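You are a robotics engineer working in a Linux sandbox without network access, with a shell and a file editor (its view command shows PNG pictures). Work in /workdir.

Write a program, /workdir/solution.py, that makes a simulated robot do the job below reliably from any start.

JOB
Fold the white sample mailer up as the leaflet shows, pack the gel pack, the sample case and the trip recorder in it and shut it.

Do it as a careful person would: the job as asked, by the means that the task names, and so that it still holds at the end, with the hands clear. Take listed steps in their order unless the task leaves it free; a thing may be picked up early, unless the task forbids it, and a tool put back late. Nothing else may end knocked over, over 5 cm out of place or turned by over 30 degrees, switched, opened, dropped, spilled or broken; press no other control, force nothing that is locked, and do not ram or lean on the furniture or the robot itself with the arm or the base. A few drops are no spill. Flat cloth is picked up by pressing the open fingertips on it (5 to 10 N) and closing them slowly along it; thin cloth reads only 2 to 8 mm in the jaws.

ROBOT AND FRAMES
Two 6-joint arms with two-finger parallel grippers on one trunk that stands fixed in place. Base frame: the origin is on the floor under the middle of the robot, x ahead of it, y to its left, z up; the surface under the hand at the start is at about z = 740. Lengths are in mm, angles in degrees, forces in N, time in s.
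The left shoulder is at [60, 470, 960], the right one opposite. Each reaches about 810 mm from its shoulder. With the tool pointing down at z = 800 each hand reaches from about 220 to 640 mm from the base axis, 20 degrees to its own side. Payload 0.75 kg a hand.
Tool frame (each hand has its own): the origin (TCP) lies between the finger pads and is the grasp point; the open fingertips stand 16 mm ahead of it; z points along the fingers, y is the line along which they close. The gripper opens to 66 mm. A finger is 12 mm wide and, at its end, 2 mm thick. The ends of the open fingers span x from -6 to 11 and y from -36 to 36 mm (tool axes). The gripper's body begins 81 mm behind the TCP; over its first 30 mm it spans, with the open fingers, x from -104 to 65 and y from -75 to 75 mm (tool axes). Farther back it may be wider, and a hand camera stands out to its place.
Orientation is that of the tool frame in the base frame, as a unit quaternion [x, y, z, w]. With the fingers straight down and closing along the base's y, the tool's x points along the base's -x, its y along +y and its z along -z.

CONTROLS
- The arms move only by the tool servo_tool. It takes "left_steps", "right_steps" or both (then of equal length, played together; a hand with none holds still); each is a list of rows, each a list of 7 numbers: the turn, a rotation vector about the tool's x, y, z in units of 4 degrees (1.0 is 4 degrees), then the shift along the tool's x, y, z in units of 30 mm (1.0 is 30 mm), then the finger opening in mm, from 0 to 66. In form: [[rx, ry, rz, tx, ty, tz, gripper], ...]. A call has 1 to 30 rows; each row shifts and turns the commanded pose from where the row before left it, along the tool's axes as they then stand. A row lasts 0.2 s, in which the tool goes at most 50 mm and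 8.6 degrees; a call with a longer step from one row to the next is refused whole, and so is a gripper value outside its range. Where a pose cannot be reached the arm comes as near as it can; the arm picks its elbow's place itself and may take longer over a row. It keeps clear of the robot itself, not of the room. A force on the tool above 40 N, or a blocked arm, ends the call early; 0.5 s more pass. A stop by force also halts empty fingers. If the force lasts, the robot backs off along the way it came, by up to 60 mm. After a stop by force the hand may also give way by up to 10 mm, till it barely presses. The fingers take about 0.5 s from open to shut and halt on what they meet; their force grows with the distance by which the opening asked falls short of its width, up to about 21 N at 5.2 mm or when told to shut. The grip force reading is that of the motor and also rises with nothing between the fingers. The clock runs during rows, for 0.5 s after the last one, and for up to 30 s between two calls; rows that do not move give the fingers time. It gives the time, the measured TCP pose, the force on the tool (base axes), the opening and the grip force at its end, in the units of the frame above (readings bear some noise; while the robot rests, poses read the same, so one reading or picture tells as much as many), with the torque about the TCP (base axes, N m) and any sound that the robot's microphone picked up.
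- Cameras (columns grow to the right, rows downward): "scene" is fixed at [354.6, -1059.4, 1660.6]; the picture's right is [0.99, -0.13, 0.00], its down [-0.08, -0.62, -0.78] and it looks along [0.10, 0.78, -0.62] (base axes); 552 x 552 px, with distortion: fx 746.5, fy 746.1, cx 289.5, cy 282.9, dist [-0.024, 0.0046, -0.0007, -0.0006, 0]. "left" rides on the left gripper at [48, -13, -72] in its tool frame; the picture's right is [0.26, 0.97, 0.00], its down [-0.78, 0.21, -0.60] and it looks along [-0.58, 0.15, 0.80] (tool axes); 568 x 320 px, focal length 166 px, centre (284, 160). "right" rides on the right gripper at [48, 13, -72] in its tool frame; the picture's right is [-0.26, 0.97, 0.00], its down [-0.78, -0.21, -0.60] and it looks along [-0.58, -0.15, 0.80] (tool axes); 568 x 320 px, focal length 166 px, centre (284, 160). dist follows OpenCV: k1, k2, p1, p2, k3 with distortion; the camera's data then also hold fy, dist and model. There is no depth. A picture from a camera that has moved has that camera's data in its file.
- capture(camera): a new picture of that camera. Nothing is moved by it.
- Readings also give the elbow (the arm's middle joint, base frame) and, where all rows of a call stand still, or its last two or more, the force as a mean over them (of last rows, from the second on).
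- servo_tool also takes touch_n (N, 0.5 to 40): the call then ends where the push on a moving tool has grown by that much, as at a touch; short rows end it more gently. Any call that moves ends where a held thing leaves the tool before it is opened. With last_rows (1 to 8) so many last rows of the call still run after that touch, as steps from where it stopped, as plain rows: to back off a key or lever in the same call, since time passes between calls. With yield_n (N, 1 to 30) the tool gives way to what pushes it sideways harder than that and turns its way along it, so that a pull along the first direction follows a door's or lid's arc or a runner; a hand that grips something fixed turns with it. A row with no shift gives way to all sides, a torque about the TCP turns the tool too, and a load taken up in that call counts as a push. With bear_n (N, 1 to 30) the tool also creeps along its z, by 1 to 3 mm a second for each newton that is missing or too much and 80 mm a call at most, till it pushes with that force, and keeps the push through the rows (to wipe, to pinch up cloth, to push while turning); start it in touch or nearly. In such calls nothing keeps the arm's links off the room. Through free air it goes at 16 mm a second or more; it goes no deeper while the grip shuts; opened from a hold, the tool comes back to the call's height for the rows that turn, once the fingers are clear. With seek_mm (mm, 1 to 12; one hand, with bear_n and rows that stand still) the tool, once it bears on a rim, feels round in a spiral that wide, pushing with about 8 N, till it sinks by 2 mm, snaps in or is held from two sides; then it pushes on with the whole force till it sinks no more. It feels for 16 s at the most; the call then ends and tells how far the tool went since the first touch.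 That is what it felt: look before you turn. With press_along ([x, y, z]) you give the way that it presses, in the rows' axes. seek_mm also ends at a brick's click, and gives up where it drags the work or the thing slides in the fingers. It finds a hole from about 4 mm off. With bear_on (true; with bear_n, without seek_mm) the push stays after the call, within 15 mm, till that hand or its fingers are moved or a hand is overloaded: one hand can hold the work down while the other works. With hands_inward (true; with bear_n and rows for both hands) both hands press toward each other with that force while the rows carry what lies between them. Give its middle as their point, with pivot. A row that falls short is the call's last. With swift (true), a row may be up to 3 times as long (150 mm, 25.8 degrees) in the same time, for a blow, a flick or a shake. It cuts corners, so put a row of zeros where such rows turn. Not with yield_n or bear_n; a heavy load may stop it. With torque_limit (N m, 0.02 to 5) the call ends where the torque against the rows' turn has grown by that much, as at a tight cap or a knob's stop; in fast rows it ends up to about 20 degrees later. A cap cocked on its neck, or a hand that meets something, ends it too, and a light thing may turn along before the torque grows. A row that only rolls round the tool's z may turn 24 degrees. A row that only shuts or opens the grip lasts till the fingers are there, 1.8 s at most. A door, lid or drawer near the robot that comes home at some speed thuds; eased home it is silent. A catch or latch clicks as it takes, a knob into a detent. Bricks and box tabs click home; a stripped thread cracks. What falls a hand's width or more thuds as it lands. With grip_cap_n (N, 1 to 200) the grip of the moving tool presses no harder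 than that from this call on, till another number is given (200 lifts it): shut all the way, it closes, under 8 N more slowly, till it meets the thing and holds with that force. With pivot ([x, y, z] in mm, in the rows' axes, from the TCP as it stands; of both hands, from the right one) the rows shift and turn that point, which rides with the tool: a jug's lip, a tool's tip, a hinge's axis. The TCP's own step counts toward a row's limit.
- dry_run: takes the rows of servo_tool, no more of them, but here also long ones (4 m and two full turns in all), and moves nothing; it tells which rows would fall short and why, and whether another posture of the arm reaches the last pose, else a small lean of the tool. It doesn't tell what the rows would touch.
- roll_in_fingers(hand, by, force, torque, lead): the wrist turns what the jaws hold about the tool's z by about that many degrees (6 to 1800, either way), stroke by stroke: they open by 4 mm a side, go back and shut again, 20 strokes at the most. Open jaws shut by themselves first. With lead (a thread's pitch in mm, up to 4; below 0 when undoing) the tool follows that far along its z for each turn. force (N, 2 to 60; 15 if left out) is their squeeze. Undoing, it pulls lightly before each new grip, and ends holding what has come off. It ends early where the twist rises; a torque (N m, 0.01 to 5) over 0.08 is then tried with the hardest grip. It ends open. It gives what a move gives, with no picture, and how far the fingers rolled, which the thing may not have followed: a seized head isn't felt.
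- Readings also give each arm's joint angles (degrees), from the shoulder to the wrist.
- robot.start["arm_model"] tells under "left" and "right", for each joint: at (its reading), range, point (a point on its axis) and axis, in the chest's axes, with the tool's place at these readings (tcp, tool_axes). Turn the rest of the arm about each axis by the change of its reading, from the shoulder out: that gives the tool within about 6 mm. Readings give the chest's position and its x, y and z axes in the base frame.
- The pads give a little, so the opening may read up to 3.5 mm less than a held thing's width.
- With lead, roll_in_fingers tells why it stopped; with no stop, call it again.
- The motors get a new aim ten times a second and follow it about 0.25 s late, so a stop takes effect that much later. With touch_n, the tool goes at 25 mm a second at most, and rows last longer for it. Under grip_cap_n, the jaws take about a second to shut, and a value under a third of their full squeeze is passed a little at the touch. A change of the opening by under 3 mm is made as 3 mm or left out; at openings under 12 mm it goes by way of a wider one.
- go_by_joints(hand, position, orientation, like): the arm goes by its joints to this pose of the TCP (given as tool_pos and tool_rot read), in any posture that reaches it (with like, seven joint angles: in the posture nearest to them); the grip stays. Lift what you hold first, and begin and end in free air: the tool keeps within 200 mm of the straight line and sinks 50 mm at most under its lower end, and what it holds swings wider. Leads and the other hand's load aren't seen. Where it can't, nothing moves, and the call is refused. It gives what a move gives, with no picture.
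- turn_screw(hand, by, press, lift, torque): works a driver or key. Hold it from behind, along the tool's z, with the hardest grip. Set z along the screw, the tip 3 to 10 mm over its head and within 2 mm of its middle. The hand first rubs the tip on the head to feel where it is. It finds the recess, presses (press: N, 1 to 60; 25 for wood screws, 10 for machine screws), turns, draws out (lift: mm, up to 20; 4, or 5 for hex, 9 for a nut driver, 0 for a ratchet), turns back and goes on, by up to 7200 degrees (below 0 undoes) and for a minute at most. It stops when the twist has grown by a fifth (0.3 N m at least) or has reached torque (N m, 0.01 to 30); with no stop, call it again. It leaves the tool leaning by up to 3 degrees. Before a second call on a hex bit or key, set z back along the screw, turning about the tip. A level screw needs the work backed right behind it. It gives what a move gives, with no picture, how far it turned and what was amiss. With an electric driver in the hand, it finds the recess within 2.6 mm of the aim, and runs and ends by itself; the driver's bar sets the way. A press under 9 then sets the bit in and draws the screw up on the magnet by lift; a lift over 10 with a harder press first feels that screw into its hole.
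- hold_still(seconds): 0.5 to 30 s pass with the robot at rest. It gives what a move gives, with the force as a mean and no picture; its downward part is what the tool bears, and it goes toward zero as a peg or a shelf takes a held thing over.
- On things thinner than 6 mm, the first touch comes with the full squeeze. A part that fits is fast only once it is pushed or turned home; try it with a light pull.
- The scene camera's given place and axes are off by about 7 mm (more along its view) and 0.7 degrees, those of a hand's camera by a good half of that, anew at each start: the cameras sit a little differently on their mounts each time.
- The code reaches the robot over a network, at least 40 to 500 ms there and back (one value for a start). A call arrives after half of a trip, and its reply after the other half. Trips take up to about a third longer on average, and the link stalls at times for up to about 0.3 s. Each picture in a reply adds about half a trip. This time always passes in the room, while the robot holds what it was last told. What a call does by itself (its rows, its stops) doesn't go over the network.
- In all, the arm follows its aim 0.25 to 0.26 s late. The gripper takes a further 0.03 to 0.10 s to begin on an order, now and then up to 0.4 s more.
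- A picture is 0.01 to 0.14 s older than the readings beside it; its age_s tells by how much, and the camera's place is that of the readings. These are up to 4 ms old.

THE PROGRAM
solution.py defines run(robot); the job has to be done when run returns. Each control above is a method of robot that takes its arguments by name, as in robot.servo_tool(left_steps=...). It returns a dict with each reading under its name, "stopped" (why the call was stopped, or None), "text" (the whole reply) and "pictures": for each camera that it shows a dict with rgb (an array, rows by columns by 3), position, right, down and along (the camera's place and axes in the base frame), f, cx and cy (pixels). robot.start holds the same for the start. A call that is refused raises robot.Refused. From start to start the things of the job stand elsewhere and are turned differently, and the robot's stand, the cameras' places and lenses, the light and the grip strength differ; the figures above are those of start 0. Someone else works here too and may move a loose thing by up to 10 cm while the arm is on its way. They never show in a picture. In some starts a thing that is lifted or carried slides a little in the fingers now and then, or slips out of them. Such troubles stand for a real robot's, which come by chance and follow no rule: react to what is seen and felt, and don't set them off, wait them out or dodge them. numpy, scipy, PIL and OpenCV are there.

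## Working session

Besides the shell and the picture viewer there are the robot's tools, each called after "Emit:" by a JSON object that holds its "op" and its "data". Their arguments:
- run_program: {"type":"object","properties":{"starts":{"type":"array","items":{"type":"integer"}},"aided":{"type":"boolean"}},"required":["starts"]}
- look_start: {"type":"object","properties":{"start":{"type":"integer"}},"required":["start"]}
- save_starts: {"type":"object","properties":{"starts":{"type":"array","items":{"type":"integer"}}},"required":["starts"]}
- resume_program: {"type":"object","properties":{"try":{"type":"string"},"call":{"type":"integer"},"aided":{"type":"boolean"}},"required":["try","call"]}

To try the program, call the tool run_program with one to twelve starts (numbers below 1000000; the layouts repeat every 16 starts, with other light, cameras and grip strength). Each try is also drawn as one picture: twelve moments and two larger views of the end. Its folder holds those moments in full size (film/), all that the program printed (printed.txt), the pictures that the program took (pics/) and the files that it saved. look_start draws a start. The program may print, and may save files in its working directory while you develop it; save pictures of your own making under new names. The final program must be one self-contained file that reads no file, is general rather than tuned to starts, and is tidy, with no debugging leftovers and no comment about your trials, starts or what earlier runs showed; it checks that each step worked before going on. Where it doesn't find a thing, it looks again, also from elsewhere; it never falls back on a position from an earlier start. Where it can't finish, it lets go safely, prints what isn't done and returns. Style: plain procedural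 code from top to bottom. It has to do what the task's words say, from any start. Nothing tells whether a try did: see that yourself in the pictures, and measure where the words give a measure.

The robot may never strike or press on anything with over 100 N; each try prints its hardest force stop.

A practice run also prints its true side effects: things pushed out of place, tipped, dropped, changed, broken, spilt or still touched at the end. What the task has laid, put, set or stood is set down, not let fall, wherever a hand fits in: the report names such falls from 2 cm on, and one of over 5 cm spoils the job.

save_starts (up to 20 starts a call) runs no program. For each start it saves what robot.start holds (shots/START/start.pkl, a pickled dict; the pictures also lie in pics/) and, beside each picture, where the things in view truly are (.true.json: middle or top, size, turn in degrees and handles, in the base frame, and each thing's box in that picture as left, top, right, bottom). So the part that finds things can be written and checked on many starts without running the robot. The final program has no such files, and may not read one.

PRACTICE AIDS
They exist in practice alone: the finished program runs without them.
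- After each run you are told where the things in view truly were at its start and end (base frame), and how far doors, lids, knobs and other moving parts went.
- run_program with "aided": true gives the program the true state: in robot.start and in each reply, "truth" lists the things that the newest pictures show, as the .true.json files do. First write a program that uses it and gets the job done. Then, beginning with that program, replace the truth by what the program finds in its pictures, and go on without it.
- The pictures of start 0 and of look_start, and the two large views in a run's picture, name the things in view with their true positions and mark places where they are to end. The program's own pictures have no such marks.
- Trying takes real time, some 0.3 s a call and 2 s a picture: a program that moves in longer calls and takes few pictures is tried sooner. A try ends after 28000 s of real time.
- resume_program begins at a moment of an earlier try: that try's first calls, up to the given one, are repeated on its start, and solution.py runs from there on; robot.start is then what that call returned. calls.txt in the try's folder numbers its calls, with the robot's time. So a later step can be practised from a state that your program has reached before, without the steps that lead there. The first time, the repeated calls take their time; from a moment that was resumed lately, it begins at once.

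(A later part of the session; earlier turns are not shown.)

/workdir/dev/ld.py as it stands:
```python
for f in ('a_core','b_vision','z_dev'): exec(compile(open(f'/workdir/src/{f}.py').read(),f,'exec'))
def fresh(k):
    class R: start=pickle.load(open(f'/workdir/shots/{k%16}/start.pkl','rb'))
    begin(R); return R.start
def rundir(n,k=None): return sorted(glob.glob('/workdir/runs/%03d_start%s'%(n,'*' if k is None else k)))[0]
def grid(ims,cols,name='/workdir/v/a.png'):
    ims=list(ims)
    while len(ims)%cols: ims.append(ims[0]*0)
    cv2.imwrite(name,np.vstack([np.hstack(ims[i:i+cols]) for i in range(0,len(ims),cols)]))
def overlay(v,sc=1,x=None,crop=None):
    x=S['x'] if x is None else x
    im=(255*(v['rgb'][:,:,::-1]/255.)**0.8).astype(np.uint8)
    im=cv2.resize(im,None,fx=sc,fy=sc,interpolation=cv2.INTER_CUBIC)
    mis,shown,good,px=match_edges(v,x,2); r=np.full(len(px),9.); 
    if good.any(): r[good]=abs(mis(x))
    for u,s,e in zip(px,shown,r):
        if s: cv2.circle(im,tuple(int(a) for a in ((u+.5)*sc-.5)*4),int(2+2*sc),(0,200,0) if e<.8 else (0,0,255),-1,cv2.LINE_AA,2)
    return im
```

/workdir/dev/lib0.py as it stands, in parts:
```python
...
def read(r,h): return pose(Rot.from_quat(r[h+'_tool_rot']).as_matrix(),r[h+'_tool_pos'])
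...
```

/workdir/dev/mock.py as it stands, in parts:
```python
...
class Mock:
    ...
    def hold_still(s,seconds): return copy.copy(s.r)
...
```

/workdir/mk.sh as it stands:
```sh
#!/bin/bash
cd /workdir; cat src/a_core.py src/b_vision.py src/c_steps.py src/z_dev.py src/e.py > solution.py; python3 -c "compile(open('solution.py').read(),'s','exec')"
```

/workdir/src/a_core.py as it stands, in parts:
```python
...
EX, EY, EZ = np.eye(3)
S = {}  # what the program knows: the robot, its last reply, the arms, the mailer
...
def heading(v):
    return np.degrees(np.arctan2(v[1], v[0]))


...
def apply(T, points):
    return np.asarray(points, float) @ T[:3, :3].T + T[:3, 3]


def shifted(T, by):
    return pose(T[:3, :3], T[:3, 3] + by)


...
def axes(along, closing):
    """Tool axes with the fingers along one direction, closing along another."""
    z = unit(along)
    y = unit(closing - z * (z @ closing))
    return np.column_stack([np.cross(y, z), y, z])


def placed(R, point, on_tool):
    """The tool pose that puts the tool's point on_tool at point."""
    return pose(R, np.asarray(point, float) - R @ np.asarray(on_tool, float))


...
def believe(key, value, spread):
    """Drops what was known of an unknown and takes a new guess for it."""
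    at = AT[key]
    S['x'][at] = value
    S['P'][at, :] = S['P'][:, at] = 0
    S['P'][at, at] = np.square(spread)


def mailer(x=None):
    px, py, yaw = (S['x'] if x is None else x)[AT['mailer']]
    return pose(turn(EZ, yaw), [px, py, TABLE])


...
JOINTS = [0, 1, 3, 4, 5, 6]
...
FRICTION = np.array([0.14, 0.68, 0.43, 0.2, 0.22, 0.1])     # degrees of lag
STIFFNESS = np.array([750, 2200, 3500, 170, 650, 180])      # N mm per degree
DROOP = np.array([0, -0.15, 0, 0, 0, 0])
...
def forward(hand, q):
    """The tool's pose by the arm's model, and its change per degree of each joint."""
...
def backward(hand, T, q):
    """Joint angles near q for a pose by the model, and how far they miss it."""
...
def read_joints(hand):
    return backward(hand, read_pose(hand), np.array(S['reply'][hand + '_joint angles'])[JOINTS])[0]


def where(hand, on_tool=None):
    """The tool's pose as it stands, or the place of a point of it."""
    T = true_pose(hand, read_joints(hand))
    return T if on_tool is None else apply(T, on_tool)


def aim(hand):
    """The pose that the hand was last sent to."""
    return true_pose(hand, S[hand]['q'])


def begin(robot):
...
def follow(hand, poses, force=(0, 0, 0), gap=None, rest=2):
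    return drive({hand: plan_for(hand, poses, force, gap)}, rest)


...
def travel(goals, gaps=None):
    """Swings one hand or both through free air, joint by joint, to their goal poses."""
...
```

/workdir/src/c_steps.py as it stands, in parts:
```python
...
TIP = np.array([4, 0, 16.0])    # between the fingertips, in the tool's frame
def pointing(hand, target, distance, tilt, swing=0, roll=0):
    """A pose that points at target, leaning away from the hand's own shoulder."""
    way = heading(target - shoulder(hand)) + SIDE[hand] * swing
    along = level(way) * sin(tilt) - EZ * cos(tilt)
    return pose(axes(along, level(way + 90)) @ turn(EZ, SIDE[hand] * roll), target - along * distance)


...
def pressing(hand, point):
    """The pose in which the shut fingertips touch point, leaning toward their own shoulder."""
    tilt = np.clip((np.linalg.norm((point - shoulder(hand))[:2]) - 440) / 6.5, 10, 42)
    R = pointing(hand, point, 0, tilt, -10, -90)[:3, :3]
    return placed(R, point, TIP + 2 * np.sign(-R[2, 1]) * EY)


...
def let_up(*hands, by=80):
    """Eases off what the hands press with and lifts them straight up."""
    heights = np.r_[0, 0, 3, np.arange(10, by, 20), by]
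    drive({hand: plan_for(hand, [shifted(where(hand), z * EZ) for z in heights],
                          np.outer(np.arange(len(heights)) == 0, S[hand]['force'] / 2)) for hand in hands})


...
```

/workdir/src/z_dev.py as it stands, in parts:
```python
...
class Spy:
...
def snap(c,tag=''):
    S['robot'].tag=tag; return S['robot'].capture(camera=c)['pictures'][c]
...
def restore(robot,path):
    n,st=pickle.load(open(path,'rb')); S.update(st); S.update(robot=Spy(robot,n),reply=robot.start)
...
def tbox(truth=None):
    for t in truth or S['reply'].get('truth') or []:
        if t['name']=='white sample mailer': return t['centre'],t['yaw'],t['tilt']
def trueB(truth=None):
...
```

```bash
cd /workdir; cat > dev/t3.py <<'E'
exec(open('/workdir/dev/ld.py').read())
import sys
REC,st=pickle.load(open(rundir(int(sys.argv[1]))+'/rec.pkl','rb')); S.update(st)
h='left'; D=[];Tq=[]
for c in REC:
    S['reply']=c['r']; q=read_joints(h); qc=backward(h,c['cmd'][h],q)[0]
    J=forward(h,q)[1]; F=np.array(c['r'][h+'_wrist_force']); M=np.array(c['r'][h+'_torque'])*1000
    tau=-(np.degrees(J[:3].T@F)+J[3:].T@M)
    D.append(qc-q);Tq.append(tau)
    np.set_printoptions(precision=2)
    print(c['n'],qc-q,tau.round(0), np.round(np.array(c['r'][h+'_joint angles'])[JOINTS]-q,1) if c['n'] in(40,60) else '')
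D=np.array(D);Tq=np.array(Tq)
for j in range(6):
    a,b=np.polyfit(D[:,j],Tq[:,j],1); print(j,a,b,np.std(Tq[:,j]-a*D[:,j]-b))
E
python3 dev/t3.py 15
```

```text
35 [-0.34 -0.16 -0.36  0.3  -0.26 -0.56] [ 276. -789. -133.   33.  186.  -23.] 
36 [-0.16  0.73 -0.43 -0.25 -0.34  0.1 ] [ -82. -182.  377.   80.  304.   82.] 
37 [-0.11  0.39 -0.35 -0.74 -0.47  0.79] [ -90. -594.  151. -105.   69.  -66.] 
38 [-0.07  0.72 -0.24 -0.76 -0.36  0.54] [ 159.  103. -299.  -60. -111.  -80.] 
39 [-0.35  1.04 -0.16  0.42 -0.62 -0.61] [ 125.  392. -641.  106. -228.   43.] 
40 [-0.36  1.15 -0.15  0.23 -0.35 -0.59] [ 302. 2256. 1656.   11.  343.   -4.] [-0.   0.  -0.   0.   0.  -0.1]
41 [-0.35  1.45 -0.03  0.17 -0.24 -0.57] [ 385. 4229. 3046.   84.  666.   47.] 
42 [-0.34  1.78  0.06  0.11 -0.14 -0.55] [ 109. 4322. 1810.  121.  221.  113.] 
43 [-0.92  1.65 -0.18 -0.61 -0.54 -0.01] [-825. 4004.  647. -127. -565.   51.] 
44 [-1.5   1.46 -0.39 -1.02 -0.83  0.01] [-1378.  4696.   201.  -514. -1109.  -166.] 
45 [ 0.55  1.95  0.29 -0.45  0.22  0.47] [1083. 4923. 2772.  365.  788.  157.] 
46 [1.14 2.08 0.53 0.24 0.61 0.11] [1842. 5932. 4383.  501. 1304.  156.] 
47 [-0.2   1.74  0.26 -0.22 -0.53 -0.13] [ 235. 4374. 2085.  156.  202.  109.] 
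48 [-0.91  1.86  0.38 -0.94 -0.16 -0.1 ] [-743. 6090. 4495. -305.  994.  -35.] 
49 [-1.66  2.01  0.47 -1.51  0.25  0.4 ] [-1559.  6602.  5522.  -582.  1407.  -107.] 
50 [ 0.57  1.67 -0.02  0.12 -0.59 -0.02] [1246. 4035. 1160.  433. -105.  146.] 
51 [ 1.25  1.51 -0.22  0.78 -0.71 -0.75] [2431. 4454.  506.  514. -597.    5.] 
52 [-0.23  1.75  0.11 -0.36 -0.28 -0.39] [  21. 3737. 1687. -154.  396. -102.] 
53 [-0.36  0.96 -0.2   0.27 -0.38 -0.75] [ 489. 1647. 1602.   89.  394.   18.] 
54 [-0.28  0.15 -0.42 -0.05 -0.67 -0.27] [  -88. -1505.  -477.   107.  -119.    99.] 
55 [-0.48  0.38 -0.16  0.03 -0.53 -0.16] [-189. -422.  358.  117.  489.  126.] 
56 [-0.28  0.35 -0.43  0.07 -0.33 -0.22] [ -37. -923. -565.   83.  102.  -64.] 
57 [-0.28  0.47 -0.71 -0.5  -0.15 -0.  ] [ 191.  133.  171.  -56. -196.   24.] 
58 [-0.35  0.86 -0.54 -0.53 -0.15 -0.01] [ -69.   88. -185.  -59. -347.  -73.] 
59 [-0.31  1.16 -0.43 -1.08 -0.4   0.33] [ -190.  2419.   979.  -449. -1034.   -53.] 
60 [-0.36  1.57 -0.09 -0.8  -0.66 -0.21] [ -872.  3630.  1112.  -603. -1495.   -89.] [-0.  -0.1 -0.1 -0.1  0.1  0.1]
61 [-0.37  1.92  0.05 -1.36 -0.92 -0.32] [   67.  5297.  2352.  -954. -1749.  -102.] 
62 [-0.37  2.29  0.16 -2.03 -1.26 -0.32] [ -114.  7661.  3780. -1428. -2385.  -116.] 
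63 [-1.09  2.11 -0.08 -0.9  -1.58 -0.07] [  -58.  7945.  2640.  -816. -2680.    57.] 
64 [-1.79  1.92 -0.28  0.37 -1.95 -0.09] [-2061.  7595.     6.   -15. -3637.   106.] 
65 [ 0.33  2.45  0.59 -2.62 -0.97 -0.31] [  210.  8442.  5201. -2059. -2071.  -252.] 
66 [ 1.03  2.63  0.96 -3.32 -0.7   0.08] [ 1403.  9296.  7933. -2715.  -999.  -175.] 
67 [-0.49  2.35  0.41 -1.07 -1.12 -0.08] [  -33.  8870.  4342. -1244. -2398.   116.] 
68 [-1.4   2.45  0.4  -1.9  -1.39  0.14] [ -654.  9255.  5798. -1759. -2658.    69.] 
69 [-2.29  2.51  0.62 -2.1  -1.79 -0.47] [-2992.  9019.  4622. -2011. -3723.  -222.] 
70 [ 0.37  2.35  0.32 -0.32 -0.66 -0.58] [ 1791.  8086.  4248. -1057. -1441.   153.] 
71 [ 1.3   2.27  0.06 -0.36 -0.36 -0.09] [ 2613.  7703.  2983.  -673. -1134.   114.] 
72 [-0.5   2.4   0.29 -1.34 -1.   -0.51] [ -998.  7525.  2397. -1133. -2779.  -168.] 
73 [-0.47  1.44  0.01  0.08 -0.35 -0.52] [ 424. 4067. 1551. -295. -851.  148.] 
74 [-0.43  0.53 -0.37 -0.29  0.25 -0.03] [516.  40. 884. -89. 558. 116.] 
75 [-0.49  0.63 -0.6   0.02 -0.09 -0.28] [ 153. -428.  -70.   16.  -13.   -3.] 
0 1295.9809617791047 494.87277055779185 398.9451120563685
1 4378.089985396435 -2506.2842104514125 828.9005698862818
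2 5013.7289091688 2082.550083160374 841.7355324853537
3 766.2285986999736 51.1454391356875 316.5201070508643
4 2231.1523827081064 590.880128354082 542.223460934328
5 -1.3550814117462522 3.5226739512977994 112.29344761255827
```

```bash
cd /workdir; cat > src/e.py <<'E'
def main(robot):
    begin(Spy(robot))
    hand='left'
    p=np.array([400,190,740.]); T=placed(axes([0,-1,-1],EZ),p,TIP)
    travel({hand:shifted(T,70*EZ)},{hand:0})
    for z in range(30,-40,-4):
        follow(hand,[shifted(T,z*EZ)],rest=1)
        if S['reply']['left_wrist_force'][2]>14: break
    T=aim(hand)
    for i in range(3):
        S['reply']=S['robot'].hold_still(seconds=2)
    for d in ((4,0,0),(8,0,0),(-4,0,0),(-8,0,0),(0,4,0),(0,8,0),(0,-4,0),(0,-8,0),(0,0,0),(0,0,-3),(0,0,3),(0,0,6),(0,0,9)):
        follow(hand,[shifted(T,np.array(d))],rest=3)
    follow(hand,[shifted(T,z*EZ) for z in (20,40,60)])
E
./mk.sh
```

```text
(no output)
```

Emit:
{"op": "run_program", "data": {"starts": [1,3], "aided": true}}

```text
start 1: the program ran to its end; ended at 47 s after 27 calls; force stops 0; side effects: none; picture: runs/016_start1/film.png
truly, at the start (base frame, mm): white sample mailer middle [312.0, -12.0, 741.0], turned -83.0 degrees; gel pack middle [385.0, 304.0, 751.0], turned 100.0 degrees; white sample mailer inside top [313.0, -11.0, 743.0], turned -83.0 degrees; sample case middle [434.0, -217.0, 752.0], turned 81.0 degrees; trip recorder middle [324.0, -229.0, 749.0], turned -121.0 degrees; white sample mailer right side middle [326.0, -124.0, 741.0], turned to 0.0 degrees (shut 90.0, open 0.0); white sample mailer right front ear middle [246.0, -134.0, 741.0], turned to -0.0 degrees (shut 90.0, open 0.0); white sample mailer right back ear middle [403.0, -114.0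, 741.0], turned to 0.0 degrees (shut 90.0, open 0.0); white sample mailer front wall middle [234.0, -21.0, 741.0], turned to -0.0 degrees (shut 90.0, open 0.0); white sample mailer left side middle [298.0, 101.0, 741.0], turned to 0.0 degrees (shut 90.0, open 0.0); white sample mailer back wall middle [389.0, -2.0, 741.0], turned to -0.0 degrees (shut 90.0, open 0.0); white sample mailer right lid wing middle [477.0, -94.0, 741.0], turned to 0.0 degrees (shut 90.0, open 0.0); white sample mailer left front ear middle [218.0, 91.0, 741.0], turned to -0.0 degrees (shut 90.0, open 0.0); white sample mailer wall top middle [209.0, -24.0, 741.0], turned to -0.0 degrees (shut 90.0, open 0.0); white sample mailer inner wall middle [185.0, -27.0, 741.0], turned to -0.0 degrees (shut 90.0, open 0.0); white sample mailer left back ear middle [375.0, 110.0, 741.0], turned to 0.0 degrees (shut 90.0, open 0.0)
truly, at the end (base frame, mm): white sample mailer middle [312.0, -12.0, 741.0], turned -83.0 degrees; gel pack middle [386.0, 301.0, 751.0], turned 100.0 degrees; white sample mailer inside top [313.0, -11.0, 743.0], turned -83.0 degrees; sample case middle [434.0, -217.0, 752.0], turned 81.0 degrees; trip recorder middle [324.0, -229.0, 749.0], turned -121.0 degrees; white sample mailer left back ear middle [375.0, 110.0, 741.0], turned to 0.0 degrees (shut 90.0, open 0.0); white sample mailer left lid wing middle [452.0, 109.0, 741.0], turned to 0.0 degrees (shut 90.0, open 0.0); white sample mailer left side middle [298.0, 101.0, 741.0], turned to 0.0 degrees (shut 90.0, open 0.0); white sample mailer back wall middle [389.0, -2.0, 741.0], turned to -0.0 degrees (shut 90.0, open 0.0); white sample mailer lid middle [462.0, 7.0, 741.0], turned to -0.0 degrees (shut 90.0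, open 0.0); white sample mailer left front ear middle [218.0, 91.0, 741.0], turned to -0.0 degrees (shut 90.0, open 0.0); white sample mailer lid flap middle [530.0, 15.0, 741.0], turned to 0.0 degrees (shut 90.0, open 0.0); white sample mailer right side middle [326.0, -124.0, 741.0], turned to 0.0 degrees (shut 90.0, open 0.0); white sample mailer front wall middle [234.0, -21.0, 741.0], turned to -0.0 degrees (shut 90.0, open 0.0); white sample mailer right front ear middle [246.0, -134.0, 741.0], turned to -0.0 degrees (shut 90.0, open 0.0); white sample mailer right back ear middle [403.0, -114.0, 741.0], turned to 0.0 degrees (shut 90.0, open 0.0)
truly, parts that move: white sample mailer right side turns from 90 (shut) to 0 (open) degrees: 0 at the start, 0 to 0 on the way, 0 at the end; white sample mailer right front ear turns from 90 (shut) to 0 (open) degrees: -0 at the start, -0 to -0 on the way, -0 at the end; white sample mailer right back ear turns from 90 (shut) to 0 (open) degrees: 0 at the start, 0 to 0 on the way, 0 at the end; white sample mailer front wall turns from 90 (shut) to 0 (open) degrees: -0 at the start, -0 to -0 on the way, -0 at the end; white sample mailer left side turns from 90 (shut) to 0 (open) degrees: 0 at the start, 0 to 0 on the way, 0 at the end; white sample mailer back wall turns from 90 (shut) to 0 (open) degrees: -0 at the start, -0 to -0 on the way, -0 at the end; white sample mailer right lid wing turns from 90 (shut) to 0 (open) degrees: 0 at the start, 0 to 0 on the way, 0 at the end; white sample mailer left front ear turns from 90 (shut) to 0 (open) degrees: -0 at the start, -0 to -0 on the way, -0 at the end

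start 3: the program ran to its end; ended at 47 s after 30 calls; force stops 0; side effects: mailer flap is still touched; picture: runs/016_start3/film.png
truly, at the start (base frame, mm): white sample mailer middle [391.0, -35.0, 741.0], turned -17.0 degrees; gel pack middle [458.0, 293.0, 751.0], turned -65.0 degrees; white sample mailer inside top [391.0, -33.0, 743.0], turned -17.0 degrees; sample case middle [498.0, -301.0, 752.0], turned 46.0 degrees; trip recorder middle [362.0, -284.0, 749.0], turned -139.0 degrees; white sample mailer left back ear middle [305.0, 72.0, 741.0], turned to 0.0 degrees (shut 90.0, open 0.0); white sample mailer inner wall middle [354.0, -157.0, 741.0], turned to 0.0 degrees (shut 90.0, open 0.0); white sample mailer left lid wing middle [337.0, 142.0, 741.0], turned to 0.0 degrees (shut 90.0, open 0.0); white sample mailer wall top middle [361.0, -134.0, 741.0], turned to -0.0 degrees (shut 90.0, open 0.0); white sample mailer back wall middle [413.0, 40.0, 741.0], turned to -0.0 degrees (shut 90.0, open 0.0); white sample mailer front wall middle [368.0, -110.0, 741.0], turned to -0.0 degrees (shut 90.0, open 0.0); white sample mailer lid middle [434.0, 110.0, 741.0], turned to -0.0 degrees (shut 90.0, open 0.0); white sample mailer left side middle [282.0, -2.0, 741.0], turned to 0.0 degrees (shut 90.0, open 0.0); white sample mailer right front ear middle [476.0, -144.0, 741.0], turned to -0.0 degrees (shut 90.0, open 0.0); white sample mailer lid flap middle [454.0, 176.0, 741.0], turned to 0.0 degrees (shut 90.0, open 0.0); white sample mailer left front ear middle [259.0, -79.0, 741.0], turned to -0.0 degrees (shut 90.0, open 0.0)
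truly, at the end (base frame, mm): white sample mailer middle [389.0, -31.0, 763.0], turned -15.0 degrees; gel pack middle [470.0, 289.0, 751.0], turned -60.0 degrees; white sample mailer inside top [389.0, -29.0, 764.0], turned -15.0 degrees; sample case middle [498.0, -301.0, 752.0], turned 46.0 degrees; trip recorder middle [362.0, -284.0, 749.0], turned -139.0 degrees; white sample mailer lid flap middle [449.0, 180.0, 782.0], turned to -0.0 degrees (shut 90.0, open 0.0); white sample mailer left lid wing middle [333.0, 143.0, 788.0], turned to 0.2 degrees (shut 90.0, open 0.0); white sample mailer lid middle [430.0, 114.0, 775.0], turned to 0.6 degrees (shut 90.0, open 0.0); white sample mailer left back ear middle [302.0, 73.0, 782.0], turned to 0.0 degrees (shut 90.0, open 0.0); white sample mailer back wall middle [410.0, 44.0, 769.0], turned to 0.6 degrees (shut 90.0, open 0.0); white sample mailer right lid wing middle [529.0, 89.0, 763.0], turned to 0.2 degrees (shut 90.0, open 0.0); white sample mailer inner wall middle [354.0, -153.0, 753.0], turned to 0.0 degrees (shut 90.0, open 0.0); white sample mailer wall top middle [360.0, -130.0, 755.0], turned to 0.0 degrees (shut 90.0, open 0.0); white sample mailer right back ear middle [518.0, 14.0, 754.0], turned to 0.0 degrees (shut 90.0, open 0.0); white sample mailer left side middle [280.0, -1.0, 777.0], turned to 0.0 degrees (shut 90.0, open 0.0); white sample mailer front wall middle [367.0, -106.0, 757.0], turned to 0.1 degrees (shut 90.0, open 0.0)
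truly, parts that move: white sample mailer left back ear turns from 90 (shut) to 0 (open) degrees: 0 at the start, 0 to 0 on the way, 0 at the end; white sample mailer inner wall turns from 90 (shut) to 0 (open) degrees: 0 at the start, 0 to 0 on the way, 0 at the end; white sample mailer left lid wing turns from 90 (shut) to 0 (open) degrees: 0 at the start, 0 to 0.2 on the way, 0.2 at the end; white sample mailer wall top turns from 90 (shut) to 0 (open) degrees: -0 at the start, -0 to -0 on the way, 0 at the end; white sample mailer back wall turns from 90 (shut) to 0 (open) degrees: -0 at the start, -0 to 0.6 on the way, 0.6 at the end; white sample mailer front wall turns from 90 (shut) to 0 (open) degrees: -0 at the start, -0 to 0.1 on the way, 0.1 at the end; white sample mailer lid turns from 90 (shut) to 0 (open) degrees: -0 at the start, -0.1 to 0.6 on the way, 0.6 at the end; white sample mailer left side turns from 90 (shut) to 0 (open) degrees: 0 at the start, 0 to 0 on the way, 0 at the end
```

```bash
cd /workdir; cat > dev/t3.py <<'E'
exec(open('/workdir/dev/ld.py').read())
import sys
for k in (1,3):
  REC,st=pickle.load(open(rundir(16,k)+'/rec.pkl','rb')); S.update(st)
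  h='left'; D=[];Tq=[]
  for c in REC:
    S['reply']=c['r']; q=read_joints(h); qc=backward(h,c['cmd'][h],q)[0]
    J=forward(h,q)[1]; F=np.array(c['r'][h+'_wrist_force']); M=np.array(c['r'][h+'_torque'])*1000
    tau=-(np.degrees(J[:3].T@F)+J[3:].T@M)
    D.append(qc-q);Tq.append(tau)
    np.set_printoptions(precision=1)
    if c['n']>6: print(c['n'],qc-q,F.round(0), apply(c['cmd'][h],TIP).round(0),where(h,TIP),tbox(c['r']['truth']) )
  D=np.array(D);Tq=np.array(Tq)
  print([int(np.polyfit(D[:,j],Tq[:,j],1)[0]) for j in range(6)])
E
python3 dev/t3.py
```

```text
Traceback (most recent call last):
  File "/workdir/dev/t3.py", line 12, in <module>
    if c['n']>6: print(c['n'],qc-q,F.round(0), apply(c['cmd'][h],TIP).round(0),where(h,TIP),tbox(c['r']['truth']) )
                                                                 ^^^
NameError: name 'TIP' is not defined
```

```bash
cd /workdir; sed -i "s/^import sys/import sys; TIP=np.array([4,0,16.])/" dev/t3.py; python3 dev/t3.py | cut -c1-150
```

```text
7 [-0.2  0.1 -0.3 -0.6 -0.4 -0. ] [-2.  2.  2.] [401. 190. 755.] [398.1 188.  756.5] ([312.0, -12.0, 741.0], -83.0, 0)
8 [-0.2  0.1 -0.2 -0.5 -0.4 -0.2] [-2.  2.  3.] [401. 190. 751.] [398.7 187.7 752.8] ([312.0, -12.0, 741.0], -83.0, 0)
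9 [-0.2  0.7 -0.1 -0.5 -0.4 -1.4] [-7.  4. 12.] [401. 190. 747.] [401.2 186.8 753.2] ([312.0, -12.0, 741.0], -83.0, 0)
10 [-0.1  1.2  0.  -0.3 -0.5 -2.3] [-8.  3. 21.] [401. 190. 743.] [403.5 186.  753.5] ([312.0, -12.0, 741.0], -83.0, 0)
11 [-0.1  1.2  0.2 -0.1 -0.7 -2.5] [-5.  2. 17.] [401. 190. 743.] [403.7 185.8 753.7] ([312.0, -12.0, 741.0], -83.0, 0)
12 [-0.1  1.2  0.1 -0.3 -0.6 -2.3] [-5.  3. 16.] [401. 190. 743.] [404.  185.6 753.8] ([312.0, -12.0, 741.0], -83.0, 0)
13 [-0.2  1.1  0.3 -0.2 -0.7 -2.4] [-5.  3. 17.] [401. 190. 743.] [404.3 185.3 753.8] ([312.0, -12.0, 741.0], -83.0, 0)
14 [-0.4  1.2  0.2 -0.3 -0.6 -3.1] [-8.  2. 20.] [405. 190. 743.] [407.1 184.2 754. ] ([312.0, -12.0, 741.0], -83.0, 0)
15 [-0.5  1.1  0.2 -0.9 -0.6 -2.7] [-2.  1. 17.] [409. 190. 743.] [411.1 182.4 754.3] ([312.0, -12.0, 741.0], -83.0, 0)
16 [-0.2  1.1  0.6 -1.2 -0.5  0.5] [ 6. -2. 12.] [397. 190. 743.] [405.  183.2 755.7] ([312.0, -12.0, 741.0], -83.0, 0)
17 [-0.   1.2  0.6 -1.1 -0.6  0.5] [ 4. -0. 13.] [393. 190. 743.] [401.2 184.4 755.8] ([312.0, -12.0, 741.0], -83.0, 0)
18 [-0.8  1.2  0.3 -0.7 -0.7 -2.1] [-2.  0. 18.] [401. 194. 743.] [402.3 184.6 754.8] ([312.0, -12.0, 741.0], -83.0, 0)
19 [-1.4  1.2  0.2 -1.1 -0.5 -1.2] [-2. -4. 12.] [401. 198. 743.] [400.8 185.2 755. ] ([312.0, -12.0, 741.0], -83.0, 0)
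20 [ 0.3  1.3  0.  -0.6 -0.5 -2.2] [-4.  5. 17.] [401. 186. 743.] [406.6 184.4 754.1] ([312.0, -12.0, 741.0], -83.0, 0)
21 [ 0.6  1.3 -0.  -0.8 -0.3 -1.8] [-3.  5. 16.] [401. 182. 743.] [408.4 181.9 754. ] ([312.0, -12.0, 741.0], -83.0, 0)
22 [-0.6  1.1  0.5 -0.9 -0.7 -0.9] [ 4. -3. 12.] [401. 190. 743.] [404.7 181.1 755.3] ([312.0, -12.0, 741.0], -83.0, 0)
23 [-0.5  1.6  0.4 -0.8 -0.7 -1.8] [-5.  2. 23.] [401. 190. 740.] [406.1 181.4 755.3] ([312.0, -12.0, 741.0], -83.0, 0)
24 [-0.7  0.8  0.2 -1.  -0.4 -0.3] [ 0. -2.  8.] [401. 190. 746.] [402.4 182.4 754.6] ([312.0, -12.0, 741.0], -83.0, 0)
25 [-0.6  0.3  0.3 -0.7 -0.4  0.1] [ 1. -1.  4.] [401. 190. 749.] [401.  183.3 754.1] ([312.0, -12.0, 741.0], -83.0, 0)
26 [-0.6 -0.1  0.1 -0.5 -0.5 -0. ] [0. 0. 1.] [401. 190. 752.] [398.2 184.6 753.4] ([312.0, -12.0, 741.0], -83.0, 0)
27 [-0.4 -0.3 -0.  -0.7 -0.1  0.2] [ 2. -2. -3.] [400. 190. 803.] [398.  186.4 801.9] ([312.0, -12.0, 741.0], -83.0, 0)
[109, 3971, 103, -4, 9, 31]
7 [-0.2  0.1  0.  -0.2 -0.5 -0.3] [-2.  1.  1.] [401. 190. 755.] [399.  187.3 757.1] ([391.0, -35.0, 741.0], -17.0, 0)
8 [-0.2  0.1  0.1 -0.1 -0.5 -0.3] [-1.  1.  1.] [401. 190. 751.] [399.1 187.  753. ] ([391.0, -35.0, 741.0], -17.0, 0)
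9 [-0.3  0.2  0.3  0.2 -0.5 -0.7] [-1.  0.  3.] [401. 190. 747.] [400.5 186.5 750.4] ([391.0, -35.0, 741.0], -17.0, 0)
10 [-0.2  0.4  0.2 -0.2 -0.6 -0.5] [-3.  2.  6.] [401. 190. 743.] [401.4 186.1 748.2] ([391.0, -35.0, 741.0], -17.0, 0)
11 [-0.2  0.4  0.3 -0.3 -0.6 -0.5] [-3.  1.  6.] [401. 190. 739.] [401.8 185.8 744.3] ([391.0, -35.0, 742.0], -17.0, 0)
12 [-0.2  0.8  0.3 -0.4 -0.9 -0.2] [-3.  3. 11.] [401. 190. 735.] [402.9 184.7 744. ] ([391.0, -35.0, 742.0], -17.0, 0)
13 [-0.1  1.2  0.1 -0.9 -1.1  0.4] [-6.  5. 16.] [401. 190. 731.] [404.2 183.7 743.4] ([392.0, -36.0, 742.0], -17.0, 0)
14 [-0.2  1.2  0.1 -0.9 -1.1  0.4] [-5.  4. 16.] [401. 190. 731.] [404.3 183.6 743.4] ([392.0, -36.0, 742.0], -17.0, 0)
15 [-0.2  1.2  0.1 -0.9 -1.1  0.4] [-6.  4. 16.] [401. 190. 731.] [404.3 183.5 743.4] ([392.0, -36.0, 742.0], -17.0, 0)
16 [-0.1  1.1  0.3 -0.6 -1.2  0.2] [-5.  5. 15.] [401. 190. 731.] [404.3 183.4 743.4] ([392.0, -36.0, 742.0], -17.0, 0)
17 [-0.3  1.   0.2 -1.  -1.6  0.4] [-7.  3. 14.] [405. 190. 731.] [406.7 181.5 743.6] ([393.0, -38.0, 742.0], -17.0, 0)
18 [-0.6  1.   0.2 -0.8 -1.5  0.1] [-7.  3. 14.] [409. 190. 731.] [409.1 180.2 743.4] ([395.0, -40.0, 742.0], -17.0, 0)
19 [-0.2  1.1  0.7 -1.2 -0.6  0.1] [-3. -0. 10.] [397. 190. 731.] [405.  182.7 743.7] ([395.0, -37.0, 742.0], -16.0, 0)
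20 [ 0.   1.   0.7 -1.2 -0.8  0.3] [ 2. -0.  7.] [393. 190. 731.] [402.2 183.8 743.6] ([393.0, -36.0, 742.0], -16.0, 0)
21 [-0.7  0.9  0.5 -1.  -1.5 -0.5] [-7.  2. 16.] [401. 194. 731.] [402.4 183.3 743.2] ([393.0, -36.0, 742.0], -16.0, 0)
22 [-1.1  0.9  0.4 -1.5 -1.1  0.8] [-1. -1. 12.] [401. 198. 731.] [402.1 184.9 743.4] ([391.0, -35.0, 742.0], -17.0, 0)
23 [ 0.2  0.9  0.5 -0.8 -1.4  0.5] [-4.  4. 14.] [401. 186. 731.] [406.7 180.3 743.5] ([397.0, -40.0, 742.0], -16.0, 0)
24 [ 0.4  0.8  0.5 -1.2 -1.4  0.6] [-2.  6. 14.] [401. 182. 731.] [408.4 177.5 743.5] ([401.0, -43.0, 742.0], -15.0, 0)
25 [-0.6  1.   0.6 -1.4 -0.9  0.2] [ 1. -2. 10.] [401. 190. 731.] [406.  179.7 743.9] ([397.0, -40.0, 742.0], -16.0, 0)
26 [-0.4  1.2  0.6 -1.1 -1.5 -0.2] [-5.  4. 18.] [401. 190. 728.] [406.2 179.7 743.6] ([397.0, -40.0, 742.0], -16.0, 0)
27 [-0.4  0.5  0.6 -1.3 -1.2  0.7] [ 2. -1.  6.] [401. 190. 734.] [404.2 181.1 743.8] ([395.0, -39.0, 742.0], -16.0, 0)
28 [-0.4  0.3  0.4 -1.1 -1.   0.6] [ 1. -2.  3.] [401. 190. 737.] [402.1 182.6 743.7] ([393.0, -37.0, 742.0], -16.0, 0)
29 [-0.4  0.1  0.2 -0.6 -0.8  0.8] [ 4. -1. -1.] [401. 190. 740.] [400.  184.6 743.8] ([390.0, -35.0, 742.0], -16.0, 0)
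30 [-0.3 -0.3 -0.2 -1.1 -0.2  0.7] [-1. -1. -2.] [400. 190. 791.] [398.  186.9 790.1] ([389.0, -31.0, 763.0], -15.0, 8)
[-34, 4574, 254, 15, -72, 5]
```

```bash
cd /workdir; cat > dev/t3.py <<'E'
exec(open('/workdir/dev/ld.py').read())
import sys; TIP=np.array([4,0,16.])
for n,k,sel in ((15,3,range(41,54)),(15,3,range(60,74)),(16,1,range(9,27)),(16,3,range(9,30))):
  REC,st=pickle.load(open(rundir(n,k)+'/rec.pkl','rb')); S.update(st)
  h='left'; D=[];Tq=[];C=[]
  for c in REC:
    if c['n'] not in sel: continue
    S['reply']=c['r']; q=read_joints(h); qc=backward(h,c['cmd'][h],q)[0]
    J=forward(h,q)[1]; F=np.array(c['r'][h+'_wrist_force']); M=np.array(c['r'][h+'_torque'])*1000
    tau=-(np.degrees(J[:3].T@F)+J[3:].T@M)
    D.append(qc-q);Tq.append(tau);C.append(qc)
  D=np.array(D);Tq=np.array(Tq);C=np.array(C); 
  D-=D.mean(0);Tq-=Tq.mean(0);C-=C.mean(0)
  print(q,'IV',((C*Tq).sum(0)/(C*D).sum(0)).round(),'LS',((D*Tq).sum(0)/(D*D).sum(0)).round(),'rev',((Tq*Tq).sum(0)/(D*Tq).sum(0)).round(),D.std(0).round(2))
E
python3 dev/t3.py; ls dev; grep -n "" runs/009_start1/solution.py | sed -n 1,80p | cut -c1-170
```

```text
[ 39.6  23.  126.6   6.9  21.4  76. ] IV [1306. 3601. 5228.  610. 1791. -148.] LS [1293. 3543. 5071.  495. 1607.   17.] rev [1330. 5004. 6514.  666. 2046. 4143.] [0.9 0.3 0.3 0.6 0.4 0.4]
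[ 20.7  36.4 117.5  81.8  41.  131.3] IV [1332. 4820. 5899.  742. 1834. -402.] LS [1317. 4783. 5711.  671. 1733.   97.] rev [1600. 5567. 6657.  741. 1940. 4315.] [1.  0.3 0.3 1.  0.5 0.2]
[ 21.4  35.3 117.3  82.   42.4 129.7] IV [1373. 4244. 6224.  525. 4841.  133.] LS [1124. 4060. 6670.  773. 1310.  147.] rev [2110. 4510. 8054. 1254. 6198.  167.] [0.4 0.4 0.2 0.3 0.1 1.1]
[ 21.1  37.2 116.8  83.8  42.5 126.5] IV [ 1689.  5045.  5993.   643. -1284.   -84.] LS [1446. 4432. 3211.  593. 1836.   55.] rev [2534. 5057. 7276.  821. 3030.  256.] [0.3 0.3 0.2 0.4 0.3 0.4]
an.py
cal.pkl
cal.py
cal2.py
e.py
f1.py
f2.py
geom.py
ld.py
lib0.py
mock.py
montage.py
rect.py
rect2.py
sheet.py
t1.py
t2.py
t3.py
t4.py
vis0.py
1:import numpy as np, pickle, cv2, json
2:from scipy.spatial.transform import Rotation as Rot
3:np.set_printoptions(precision=1,suppress=True,linewidth=200)
4:def pose(R,p):
5:    T=np.eye(4); T[:3,:3]=R; T[:3,3]=p; return T
6:def unit(v):
7:    v=np.array(v,float); return v/np.linalg.norm(v)
8:def frame(z,y):
9:    z=unit(z); y=np.array(y,float); y=unit(y-z*(y@z)); return np.column_stack([np.cross(y,z),y,z])
10:def rot(axis,deg): return Rot.from_rotvec(unit(axis)*np.radians(deg)).as_matrix()
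11:S={}
12:def read(r,h): return pose(Rot.from_quat(r[h+'_tool_rot']).as_matrix(),r[h+'_tool_pos'])
13:def init(robot):
14:    S['robot']=robot; S['r']=robot.start; S['n']=0; S['log']=[]
15:    for h in ('left','right'):
16:        S[h]=read(robot.start,h); S[h+'g']=float(np.clip(robot.start[h+'_finger_gap'],0,66))
17:        if S[h+'g']<3: S[h+'g']=0
18:def between(A,B,t):
19:    w=Rot.from_matrix(A[:3,:3].T@B[:3,:3]).as_rotvec()
20:    return pose(A[:3,:3]@Rot.from_rotvec(w*t).as_matrix(),A[:3,3]+(B[:3,3]-A[:3,3])*t)
21:def gapof(A,B):
22:    return np.linalg.norm(A[:3,3]-B[:3,3]),np.degrees(Rot.from_matrix(A[:3,:3].T@B[:3,:3]).magnitude())
23:def row(A,B,g):
24:    D=np.linalg.inv(A)@B
25:    return [float(x) for x in list(np.degrees(Rot.from_matrix(D[:3,:3]).as_rotvec())/4)+list(D[:3,3]/30)+[g]]
26:def play(paths,grips=None,**kw):
27:    grips=grips or {}
28:    n=len(next(iter(paths.values())))
29:    for h in grips: S[h+'g']=grips[h]
30:    for i in range(0,n,30):
31:        a={}
32:        for h,P in paths.items():
33:            rows=[]
34:            for T in P[i:i+30]:
35:                rows.append(row(S[h],T,S[h+'g'])); S[h]=T
36:            a[h+'_steps']=rows
37:        r=S['robot'].servo_tool(**a,**kw); S['r']=r; S['n']+=1
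38:        if r['stopped']:
39:            print('STOP',r['stopped'])
40:            for h in paths: S[h]=read(r,h)
41:            break
42:    return r
43:def move(goals,grips=None,step=25,turn=6,**kw):
44:    n=1
45:    for h,T in goals.items():
46:        d,a=gapof(S[h],T); n=max(n,int(np.ceil(d/step)),int(np.ceil(a/turn)))
47:    return play({h:[between(S[h],T,(i+1)/n) for i in range(n)] for h,T in goals.items()},grips,**kw)
48:def grip(h,g): return play({h:[S[h]]*3},{h:g})
49:def shifted(T,d): return pose(T[:3,:3],T[:3,3]+np.array(d,float))
50:def snap(c,tag=''):
51:    r=S['robot'].capture(camera=c); S['n']+=1
52:    S['log'].append(dict(cam=c,tag=tag,pic=r['pictures'][c],truth=r.get('truth'),r={k:v for k,v in S['r'].items() if k not in('pictures','truth')},n=S['n']))
53:    pickle.dump(S['log'],open('log.pkl','wb'))
54:    return r
55:def angles(r=None):
56:    r=r or S['r']
57:    return {t['name'][20:]:t['now'] for t in r.get('truth',[]) if 'now' in t and abs(t['now'])>0.5}
58:def box(r=None):
59:    r=r or S['r']
60:    for t in r.get('truth',[]):
61:        if t['name']=='white sample mailer': return t['centre'],t['yaw'],t['tilt']
62:def show(h,tag=''):
63:    r=S['r']; print(S['n'],tag,h,'cmd',S[h][:3,3],'at',np.array(r[h+'_tool_pos']),'F',np.array(r[h+'_wrist_force']),box(),angles())
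64:def quat(R): return [float(x) for x in Rot.from_matrix(R).as_quat()]
65:def jump(h,T,like=None):
66:    kw={} if like is None else {'like':[float(x) for x in like]}
67:    r=S['robot'].go_by_joints(hand=h,position=[float(x) for x in T[:3,3]],orientation=quat(T[:3,:3]),**kw); S['r']=r; S[h]=T.copy(); S['n']+=1
68:    return r
69:def boxframe(r=None):
70:    c,yaw,_=box(r)
71:    return pose(rot([0,0,1],yaw),[c[0],c[1],740])
72:def tipat(R,p,off):
73:    return pose(R,np.array(p,float)-R@np.array(off,float))
74:def sd(a): return np.sin(np.radians(a))
75:def cd(a): return np.cos(np.radians(a))
76:JI=[0,1,3,4,5,6]
77:def model(h):
78:    m=S['robot'].start['arm_model'][h] if 'arm_model' in S['robot'].start else None
79:    if m is None: m=pickle.load(open('/workdir/shots/0/start.pkl','rb'))['arm_model'][h]
80:    return m
```

```bash
cd /workdir; sed -i 's/STIFFNESS = np.array(\[750, 2200, 3500, 170, 650, 180\])      #/STIFFNESS = np.array([1350, 4600, 6000, 700, 1850, 400])    #/' src/a_core.py; grep -n STIFFNESS src/a_core.py
cat > src/e.py <<'E'
def main(robot):
    restore(robot,'/workdir/runs/014_start3/mark_A1.pkl')
    hand='left'
    travel({'right':shifted(pressing('right',apply(mailer(),[10,0,3])),40*EZ)},{'right':0})
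    for tilt,roll in ((10,-90),(30,-90),(45,-90),(30,0),(45,0)):
        for f in (8,14,20,28):
            p=apply(mailer(),[-65,0,3])
            R=pointing(hand,p,0,tilt,-10,roll)[:3,:3]
            T=placed(R,p,TIP+(2*np.sign(-R[2,1])*EY if roll else 5*np.sign(-R[2,0])*EX))
            if f==8: travel({hand:shifted(T,40*EZ)},{hand:0})
            zs=[15,6,2,0,0,0,0]; fs=[0,0,0,0.2,0.5,0.8,1]
            follow(hand,[shifted(T,z*EZ) for z in zs]+[T]*4,np.r_[np.outer(fs,[0,0,-f]),[[0,2,-f],[0,-2,-f],[2,0,-f],[0,0,-f]]])
            F=S['reply']['left_wrist_force']; z=(where(hand)[:3,3]-T[:3,3])
            let_up(hand,by=20); t=tbox()
            print(tilt,roll,f,F,z,t)
            if t[0][2]>743:
                print('HOOKED'); snap('left','hooked')
                follow('right',[shifted(aim('right'),z*EZ) for z in (-10,-20,-30,-36,-40,-40)],(0,0,-5)); let_up('right',by=40); print(tbox())
                B=trueB(); believe('mailer',[*B[:2,3],heading(B[:3,0])],[1,1,1])
        let_up(hand,by=30)
E
./mk.sh
```

```text
205:STIFFNESS = np.array([1350, 4600, 6000, 700, 1850, 400])    # N mm per degree
313:            push = np.degrees(forward(hand, q)[1][:3].T @ force) / STIFFNESS
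```

Emit:
{"op": "resume_program", "data": {"try": "014_start3", "call": 34, "aided": true}}

```text
start 3: the program ran to its end; ended at 216 s after 54 calls; force stops 3, the hardest at 40 N; side effects: none; picture: runs/017_start3/film.png
truly, at the start (base frame, mm): white sample mailer middle [391.0, -35.0, 741.0], turned -17.0 degrees; gel pack middle [458.0, 293.0, 751.0], turned -65.0 degrees; white sample mailer inside top [391.0, -33.0, 743.0], turned -17.0 degrees; sample case middle [498.0, -301.0, 752.0], turned 46.0 degrees; trip recorder middle [362.0, -284.0, 749.0], turned -139.0 degrees; white sample mailer left back ear middle [305.0, 72.0, 741.0], turned to 0.0 degrees (shut 90.0, open 0.0); white sample mailer inner wall middle [354.0, -157.0, 741.0], turned to 0.0 degrees (shut 90.0, open 0.0); white sample mailer left lid wing middle [337.0, 142.0, 741.0], turned to 0.0 degrees (shut 90.0, open 0.0); white sample mailer wall top middle [361.0, -134.0, 741.0], turned to -0.0 degrees (shut 90.0, open 0.0); white sample mailer back wall middle [413.0, 40.0, 741.0], turned to -0.0 degrees (shut 90.0, open 0.0); white sample mailer front wall middle [368.0, -110.0, 741.0], turned to -0.0 degrees (shut 90.0, open 0.0); white sample mailer lid middle [434.0, 110.0, 741.0], turned to -0.0 degrees (shut 90.0, open 0.0); white sample mailer left side middle [282.0, -2.0, 741.0], turned to 0.0 degrees (shut 90.0, open 0.0); white sample mailer right front ear middle [476.0, -144.0, 741.0], turned to -0.0 degrees (shut 90.0, open 0.0); white sample mailer lid flap middle [454.0, 176.0, 741.0], turned to 0.0 degrees (shut 90.0, open 0.0); white sample mailer left front ear middle [259.0, -79.0, 741.0], turned to -0.0 degrees (shut 90.0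, open 0.0)
truly, at the end (base frame, mm): white sample mailer middle [391.0, -6.0, 741.0], turned -115.0 degrees; gel pack middle [458.0, 293.0, 751.0], turned -65.0 degrees; white sample mailer inside top [393.0, -7.0, 743.0], turned -115.0 degrees; sample case middle [498.0, -301.0, 752.0], turned 46.0 degrees; trip recorder middle [362.0, -284.0, 749.0], turned -139.0 degrees; white sample mailer left side middle [438.0, 97.0, 742.0], turned to 0.3 degrees (shut 90.0, open 0.0); white sample mailer left front ear middle [365.0, 130.0, 742.0], turned to 1.1 degrees (shut 90.0, open 0.0); white sample mailer back wall middle [462.0, -39.0, 742.0], turned to 0.0 degrees (shut 90.0, open 0.0); white sample mailer front wall middle [320.0, 26.0, 742.0], turned to 0.5 degrees (shut 90.0, open 0.0); white sample mailer right side middle [344.0, -109.0, 742.0], turned to 0.9 degrees (shut 90.0, open 0.0); white sample mailer wall top middle [297.0, 37.0, 742.0], turned to 1.2 degrees (shut 90.0, open 0.0); white sample mailer right back ear middle [415.0, -141.0, 742.0], turned to 0.8 degrees (shut 90.0, open 0.0); white sample mailer left back ear middle [509.0, 64.0, 742.0], turned to 0.2 degrees (shut 90.0, open 0.0); white sample mailer inner wall middle [275.0, 47.0, 743.0], turned to 1.3 degrees (shut 90.0, open 0.0); white sample mailer right front ear middle [271.0, -75.0, 742.0], turned to 0.6 degrees (shut 90.0, open 0.0); white sample mailer lid middle [529.0, -70.0, 742.0], turned to -0.0 degrees (shut 90.0, open 0.0)
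truly, parts that move: white sample mailer left back ear turns from 90 (shut) to 0 (open) degrees: 0 at the start, 0 to 0.3 on the way, 0.2 at the end; white sample mailer inner wall turns from 90 (shut) to 0 (open) degrees: 0 at the start, 0 to 1.4 on the way, 1.3 at the end; white sample mailer left lid wing turns from 90 (shut) to 0 (open) degrees: 0 at the start, 0 to 0.8 on the way, 0.8 at the end; white sample mailer wall top turns from 90 (shut) to 0 (open) degrees: -0 at the start, -0 to 1.3 on the way, 1.2 at the end; white sample mailer back wall turns from 90 (shut) to 0 (open) degrees: -0 at the start, -0.3 to 2.5 on the way, 0 at the end; white sample mailer front wall turns from 90 (shut) to 0 (open) degrees: -0 at the start, -0 to 1 on the way, 0.5 at the end; white sample mailer lid turns from 90 (shut) to 0 (open) degrees: -0 at the start, -0.3 to -0 on the way, -0 at the end; white sample mailer left side turns from 90 (shut) to 0 (open) degrees: 0 at the start, 0 to 0.3 on the way, 0.3 at the end
10 -90 8 [-4.8, 9.7, 25.5] [15.3 -5.6 29.5] ([387.0, -5.0, 741.0], -85.0, 0)
10 -90 14 [-4.9, 7.4, 27.0] [14.3 -5.9 26.7] ([387.0, -5.0, 741.0], -85.0, 0)
42 STOP stopped in row 1 (left hand): the force on the tool passed its limit at 40 N (the readings are from after the stop); the commanded pose is now the measured one
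10 -90 20 [-2.9, 5.7, 31.9] [13.4 -5.7 24.4] ([387.0, -5.0, 741.0], -85.0, 0)
10 -90 28 [2.6, -1.8, 15.5] [ 6.9  3.1 -0.2] ([387.0, -5.0, 741.0], -85.0, 0)
30 -90 8 [3.9, -2.4, -3.7] [ 3.3 -3.7  4.8] ([387.0, -5.0, 741.0], -85.0, 0)
30 -90 14 [3.9, -4.2, -1.6] [ 1.5 -2.4 -0.1] ([386.0, -5.0, 741.0], -85.0, 0)
30 -90 20 [-0.5, -1.9, 5.3] [ 0.  -2.2 -0.6] ([386.0, -5.0, 741.0], -85.0, 0)
30 -90 28 [3.1, -3.3, 10.5] [ 0.7 -2.1 -0.7] ([386.0, -5.0, 741.0], -85.0, 0)
45 -90 8 [1.5, -3.0, -2.8] [ 1.8 -2.9  2.9] ([386.0, -5.0, 741.0], -85.0, 0)
45 -90 14 [5.1, -4.5, -0.9] [ 0.8 -1.9 -0.7] ([387.0, -5.0, 742.0], -85.0, 0)
45 -90 20 [2.5, -3.8, 6.0] [ 0.1 -1.6 -1.2] ([388.0, -6.0, 741.0], -85.0, 0)
45 -90 28 [1.7, -2.6, 10.9] [ 1.1 -1.3 -1.7] ([390.0, -9.0, 756.0], -85.0, 9)
HOOKED
66 STOP stopped in row 5 (right hand): the force on the tool passed its limit at 40 N (the readings are from after the stop); the commanded pose is now the measured one
([396.0, 0.0, 755.0], -84.0, 7)
30 0 8 [0.9, -2.9, 4.6] [ 7.2  3.3 -0.1] ([371.0, -9.0, 741.0], -111.0, 0)
30 0 14 [0.8, 1.1, 13.2] [ 7.8  5.4 -0. ] ([374.0, -8.0, 741.0], -112.0, 0)
30 0 20 [-0.5, 2.6, 20.6] [ 6.3  4.5 -0.5] ([377.0, -8.0, 741.0], -113.0, 0)
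30 0 28 [-2.5, 4.3, 26.8] [ 6.9  5.5 -0.4] ([380.0, -7.0, 742.0], -113.0, 0)
45 0 8 [-0.3, -0.4, 4.0] [ 8.2  4.8 -0.2] ([385.0, -6.0, 741.0], -114.0, 0)
45 0 14 [1.0, -1.9, 9.0] [ 7.6  4.  -0.3] ([388.0, -6.0, 741.0], -114.0, 0)
45 0 20 [-2.0, 1.6, 18.5] [ 7.3  4.3 -0.7] ([391.0, -6.0, 741.0], -115.0, 0)
86 STOP stopped in row 13 (left hand): the force on the tool passed its limit at 40 N (the readings are from after the stop); the commanded pose is now the measured one
45 0 28 [-1.3, 2.9, 4.8] [ 7.3  5.1 -0.4] ([391.0, -6.0, 741.0], -115.0, 0)
```

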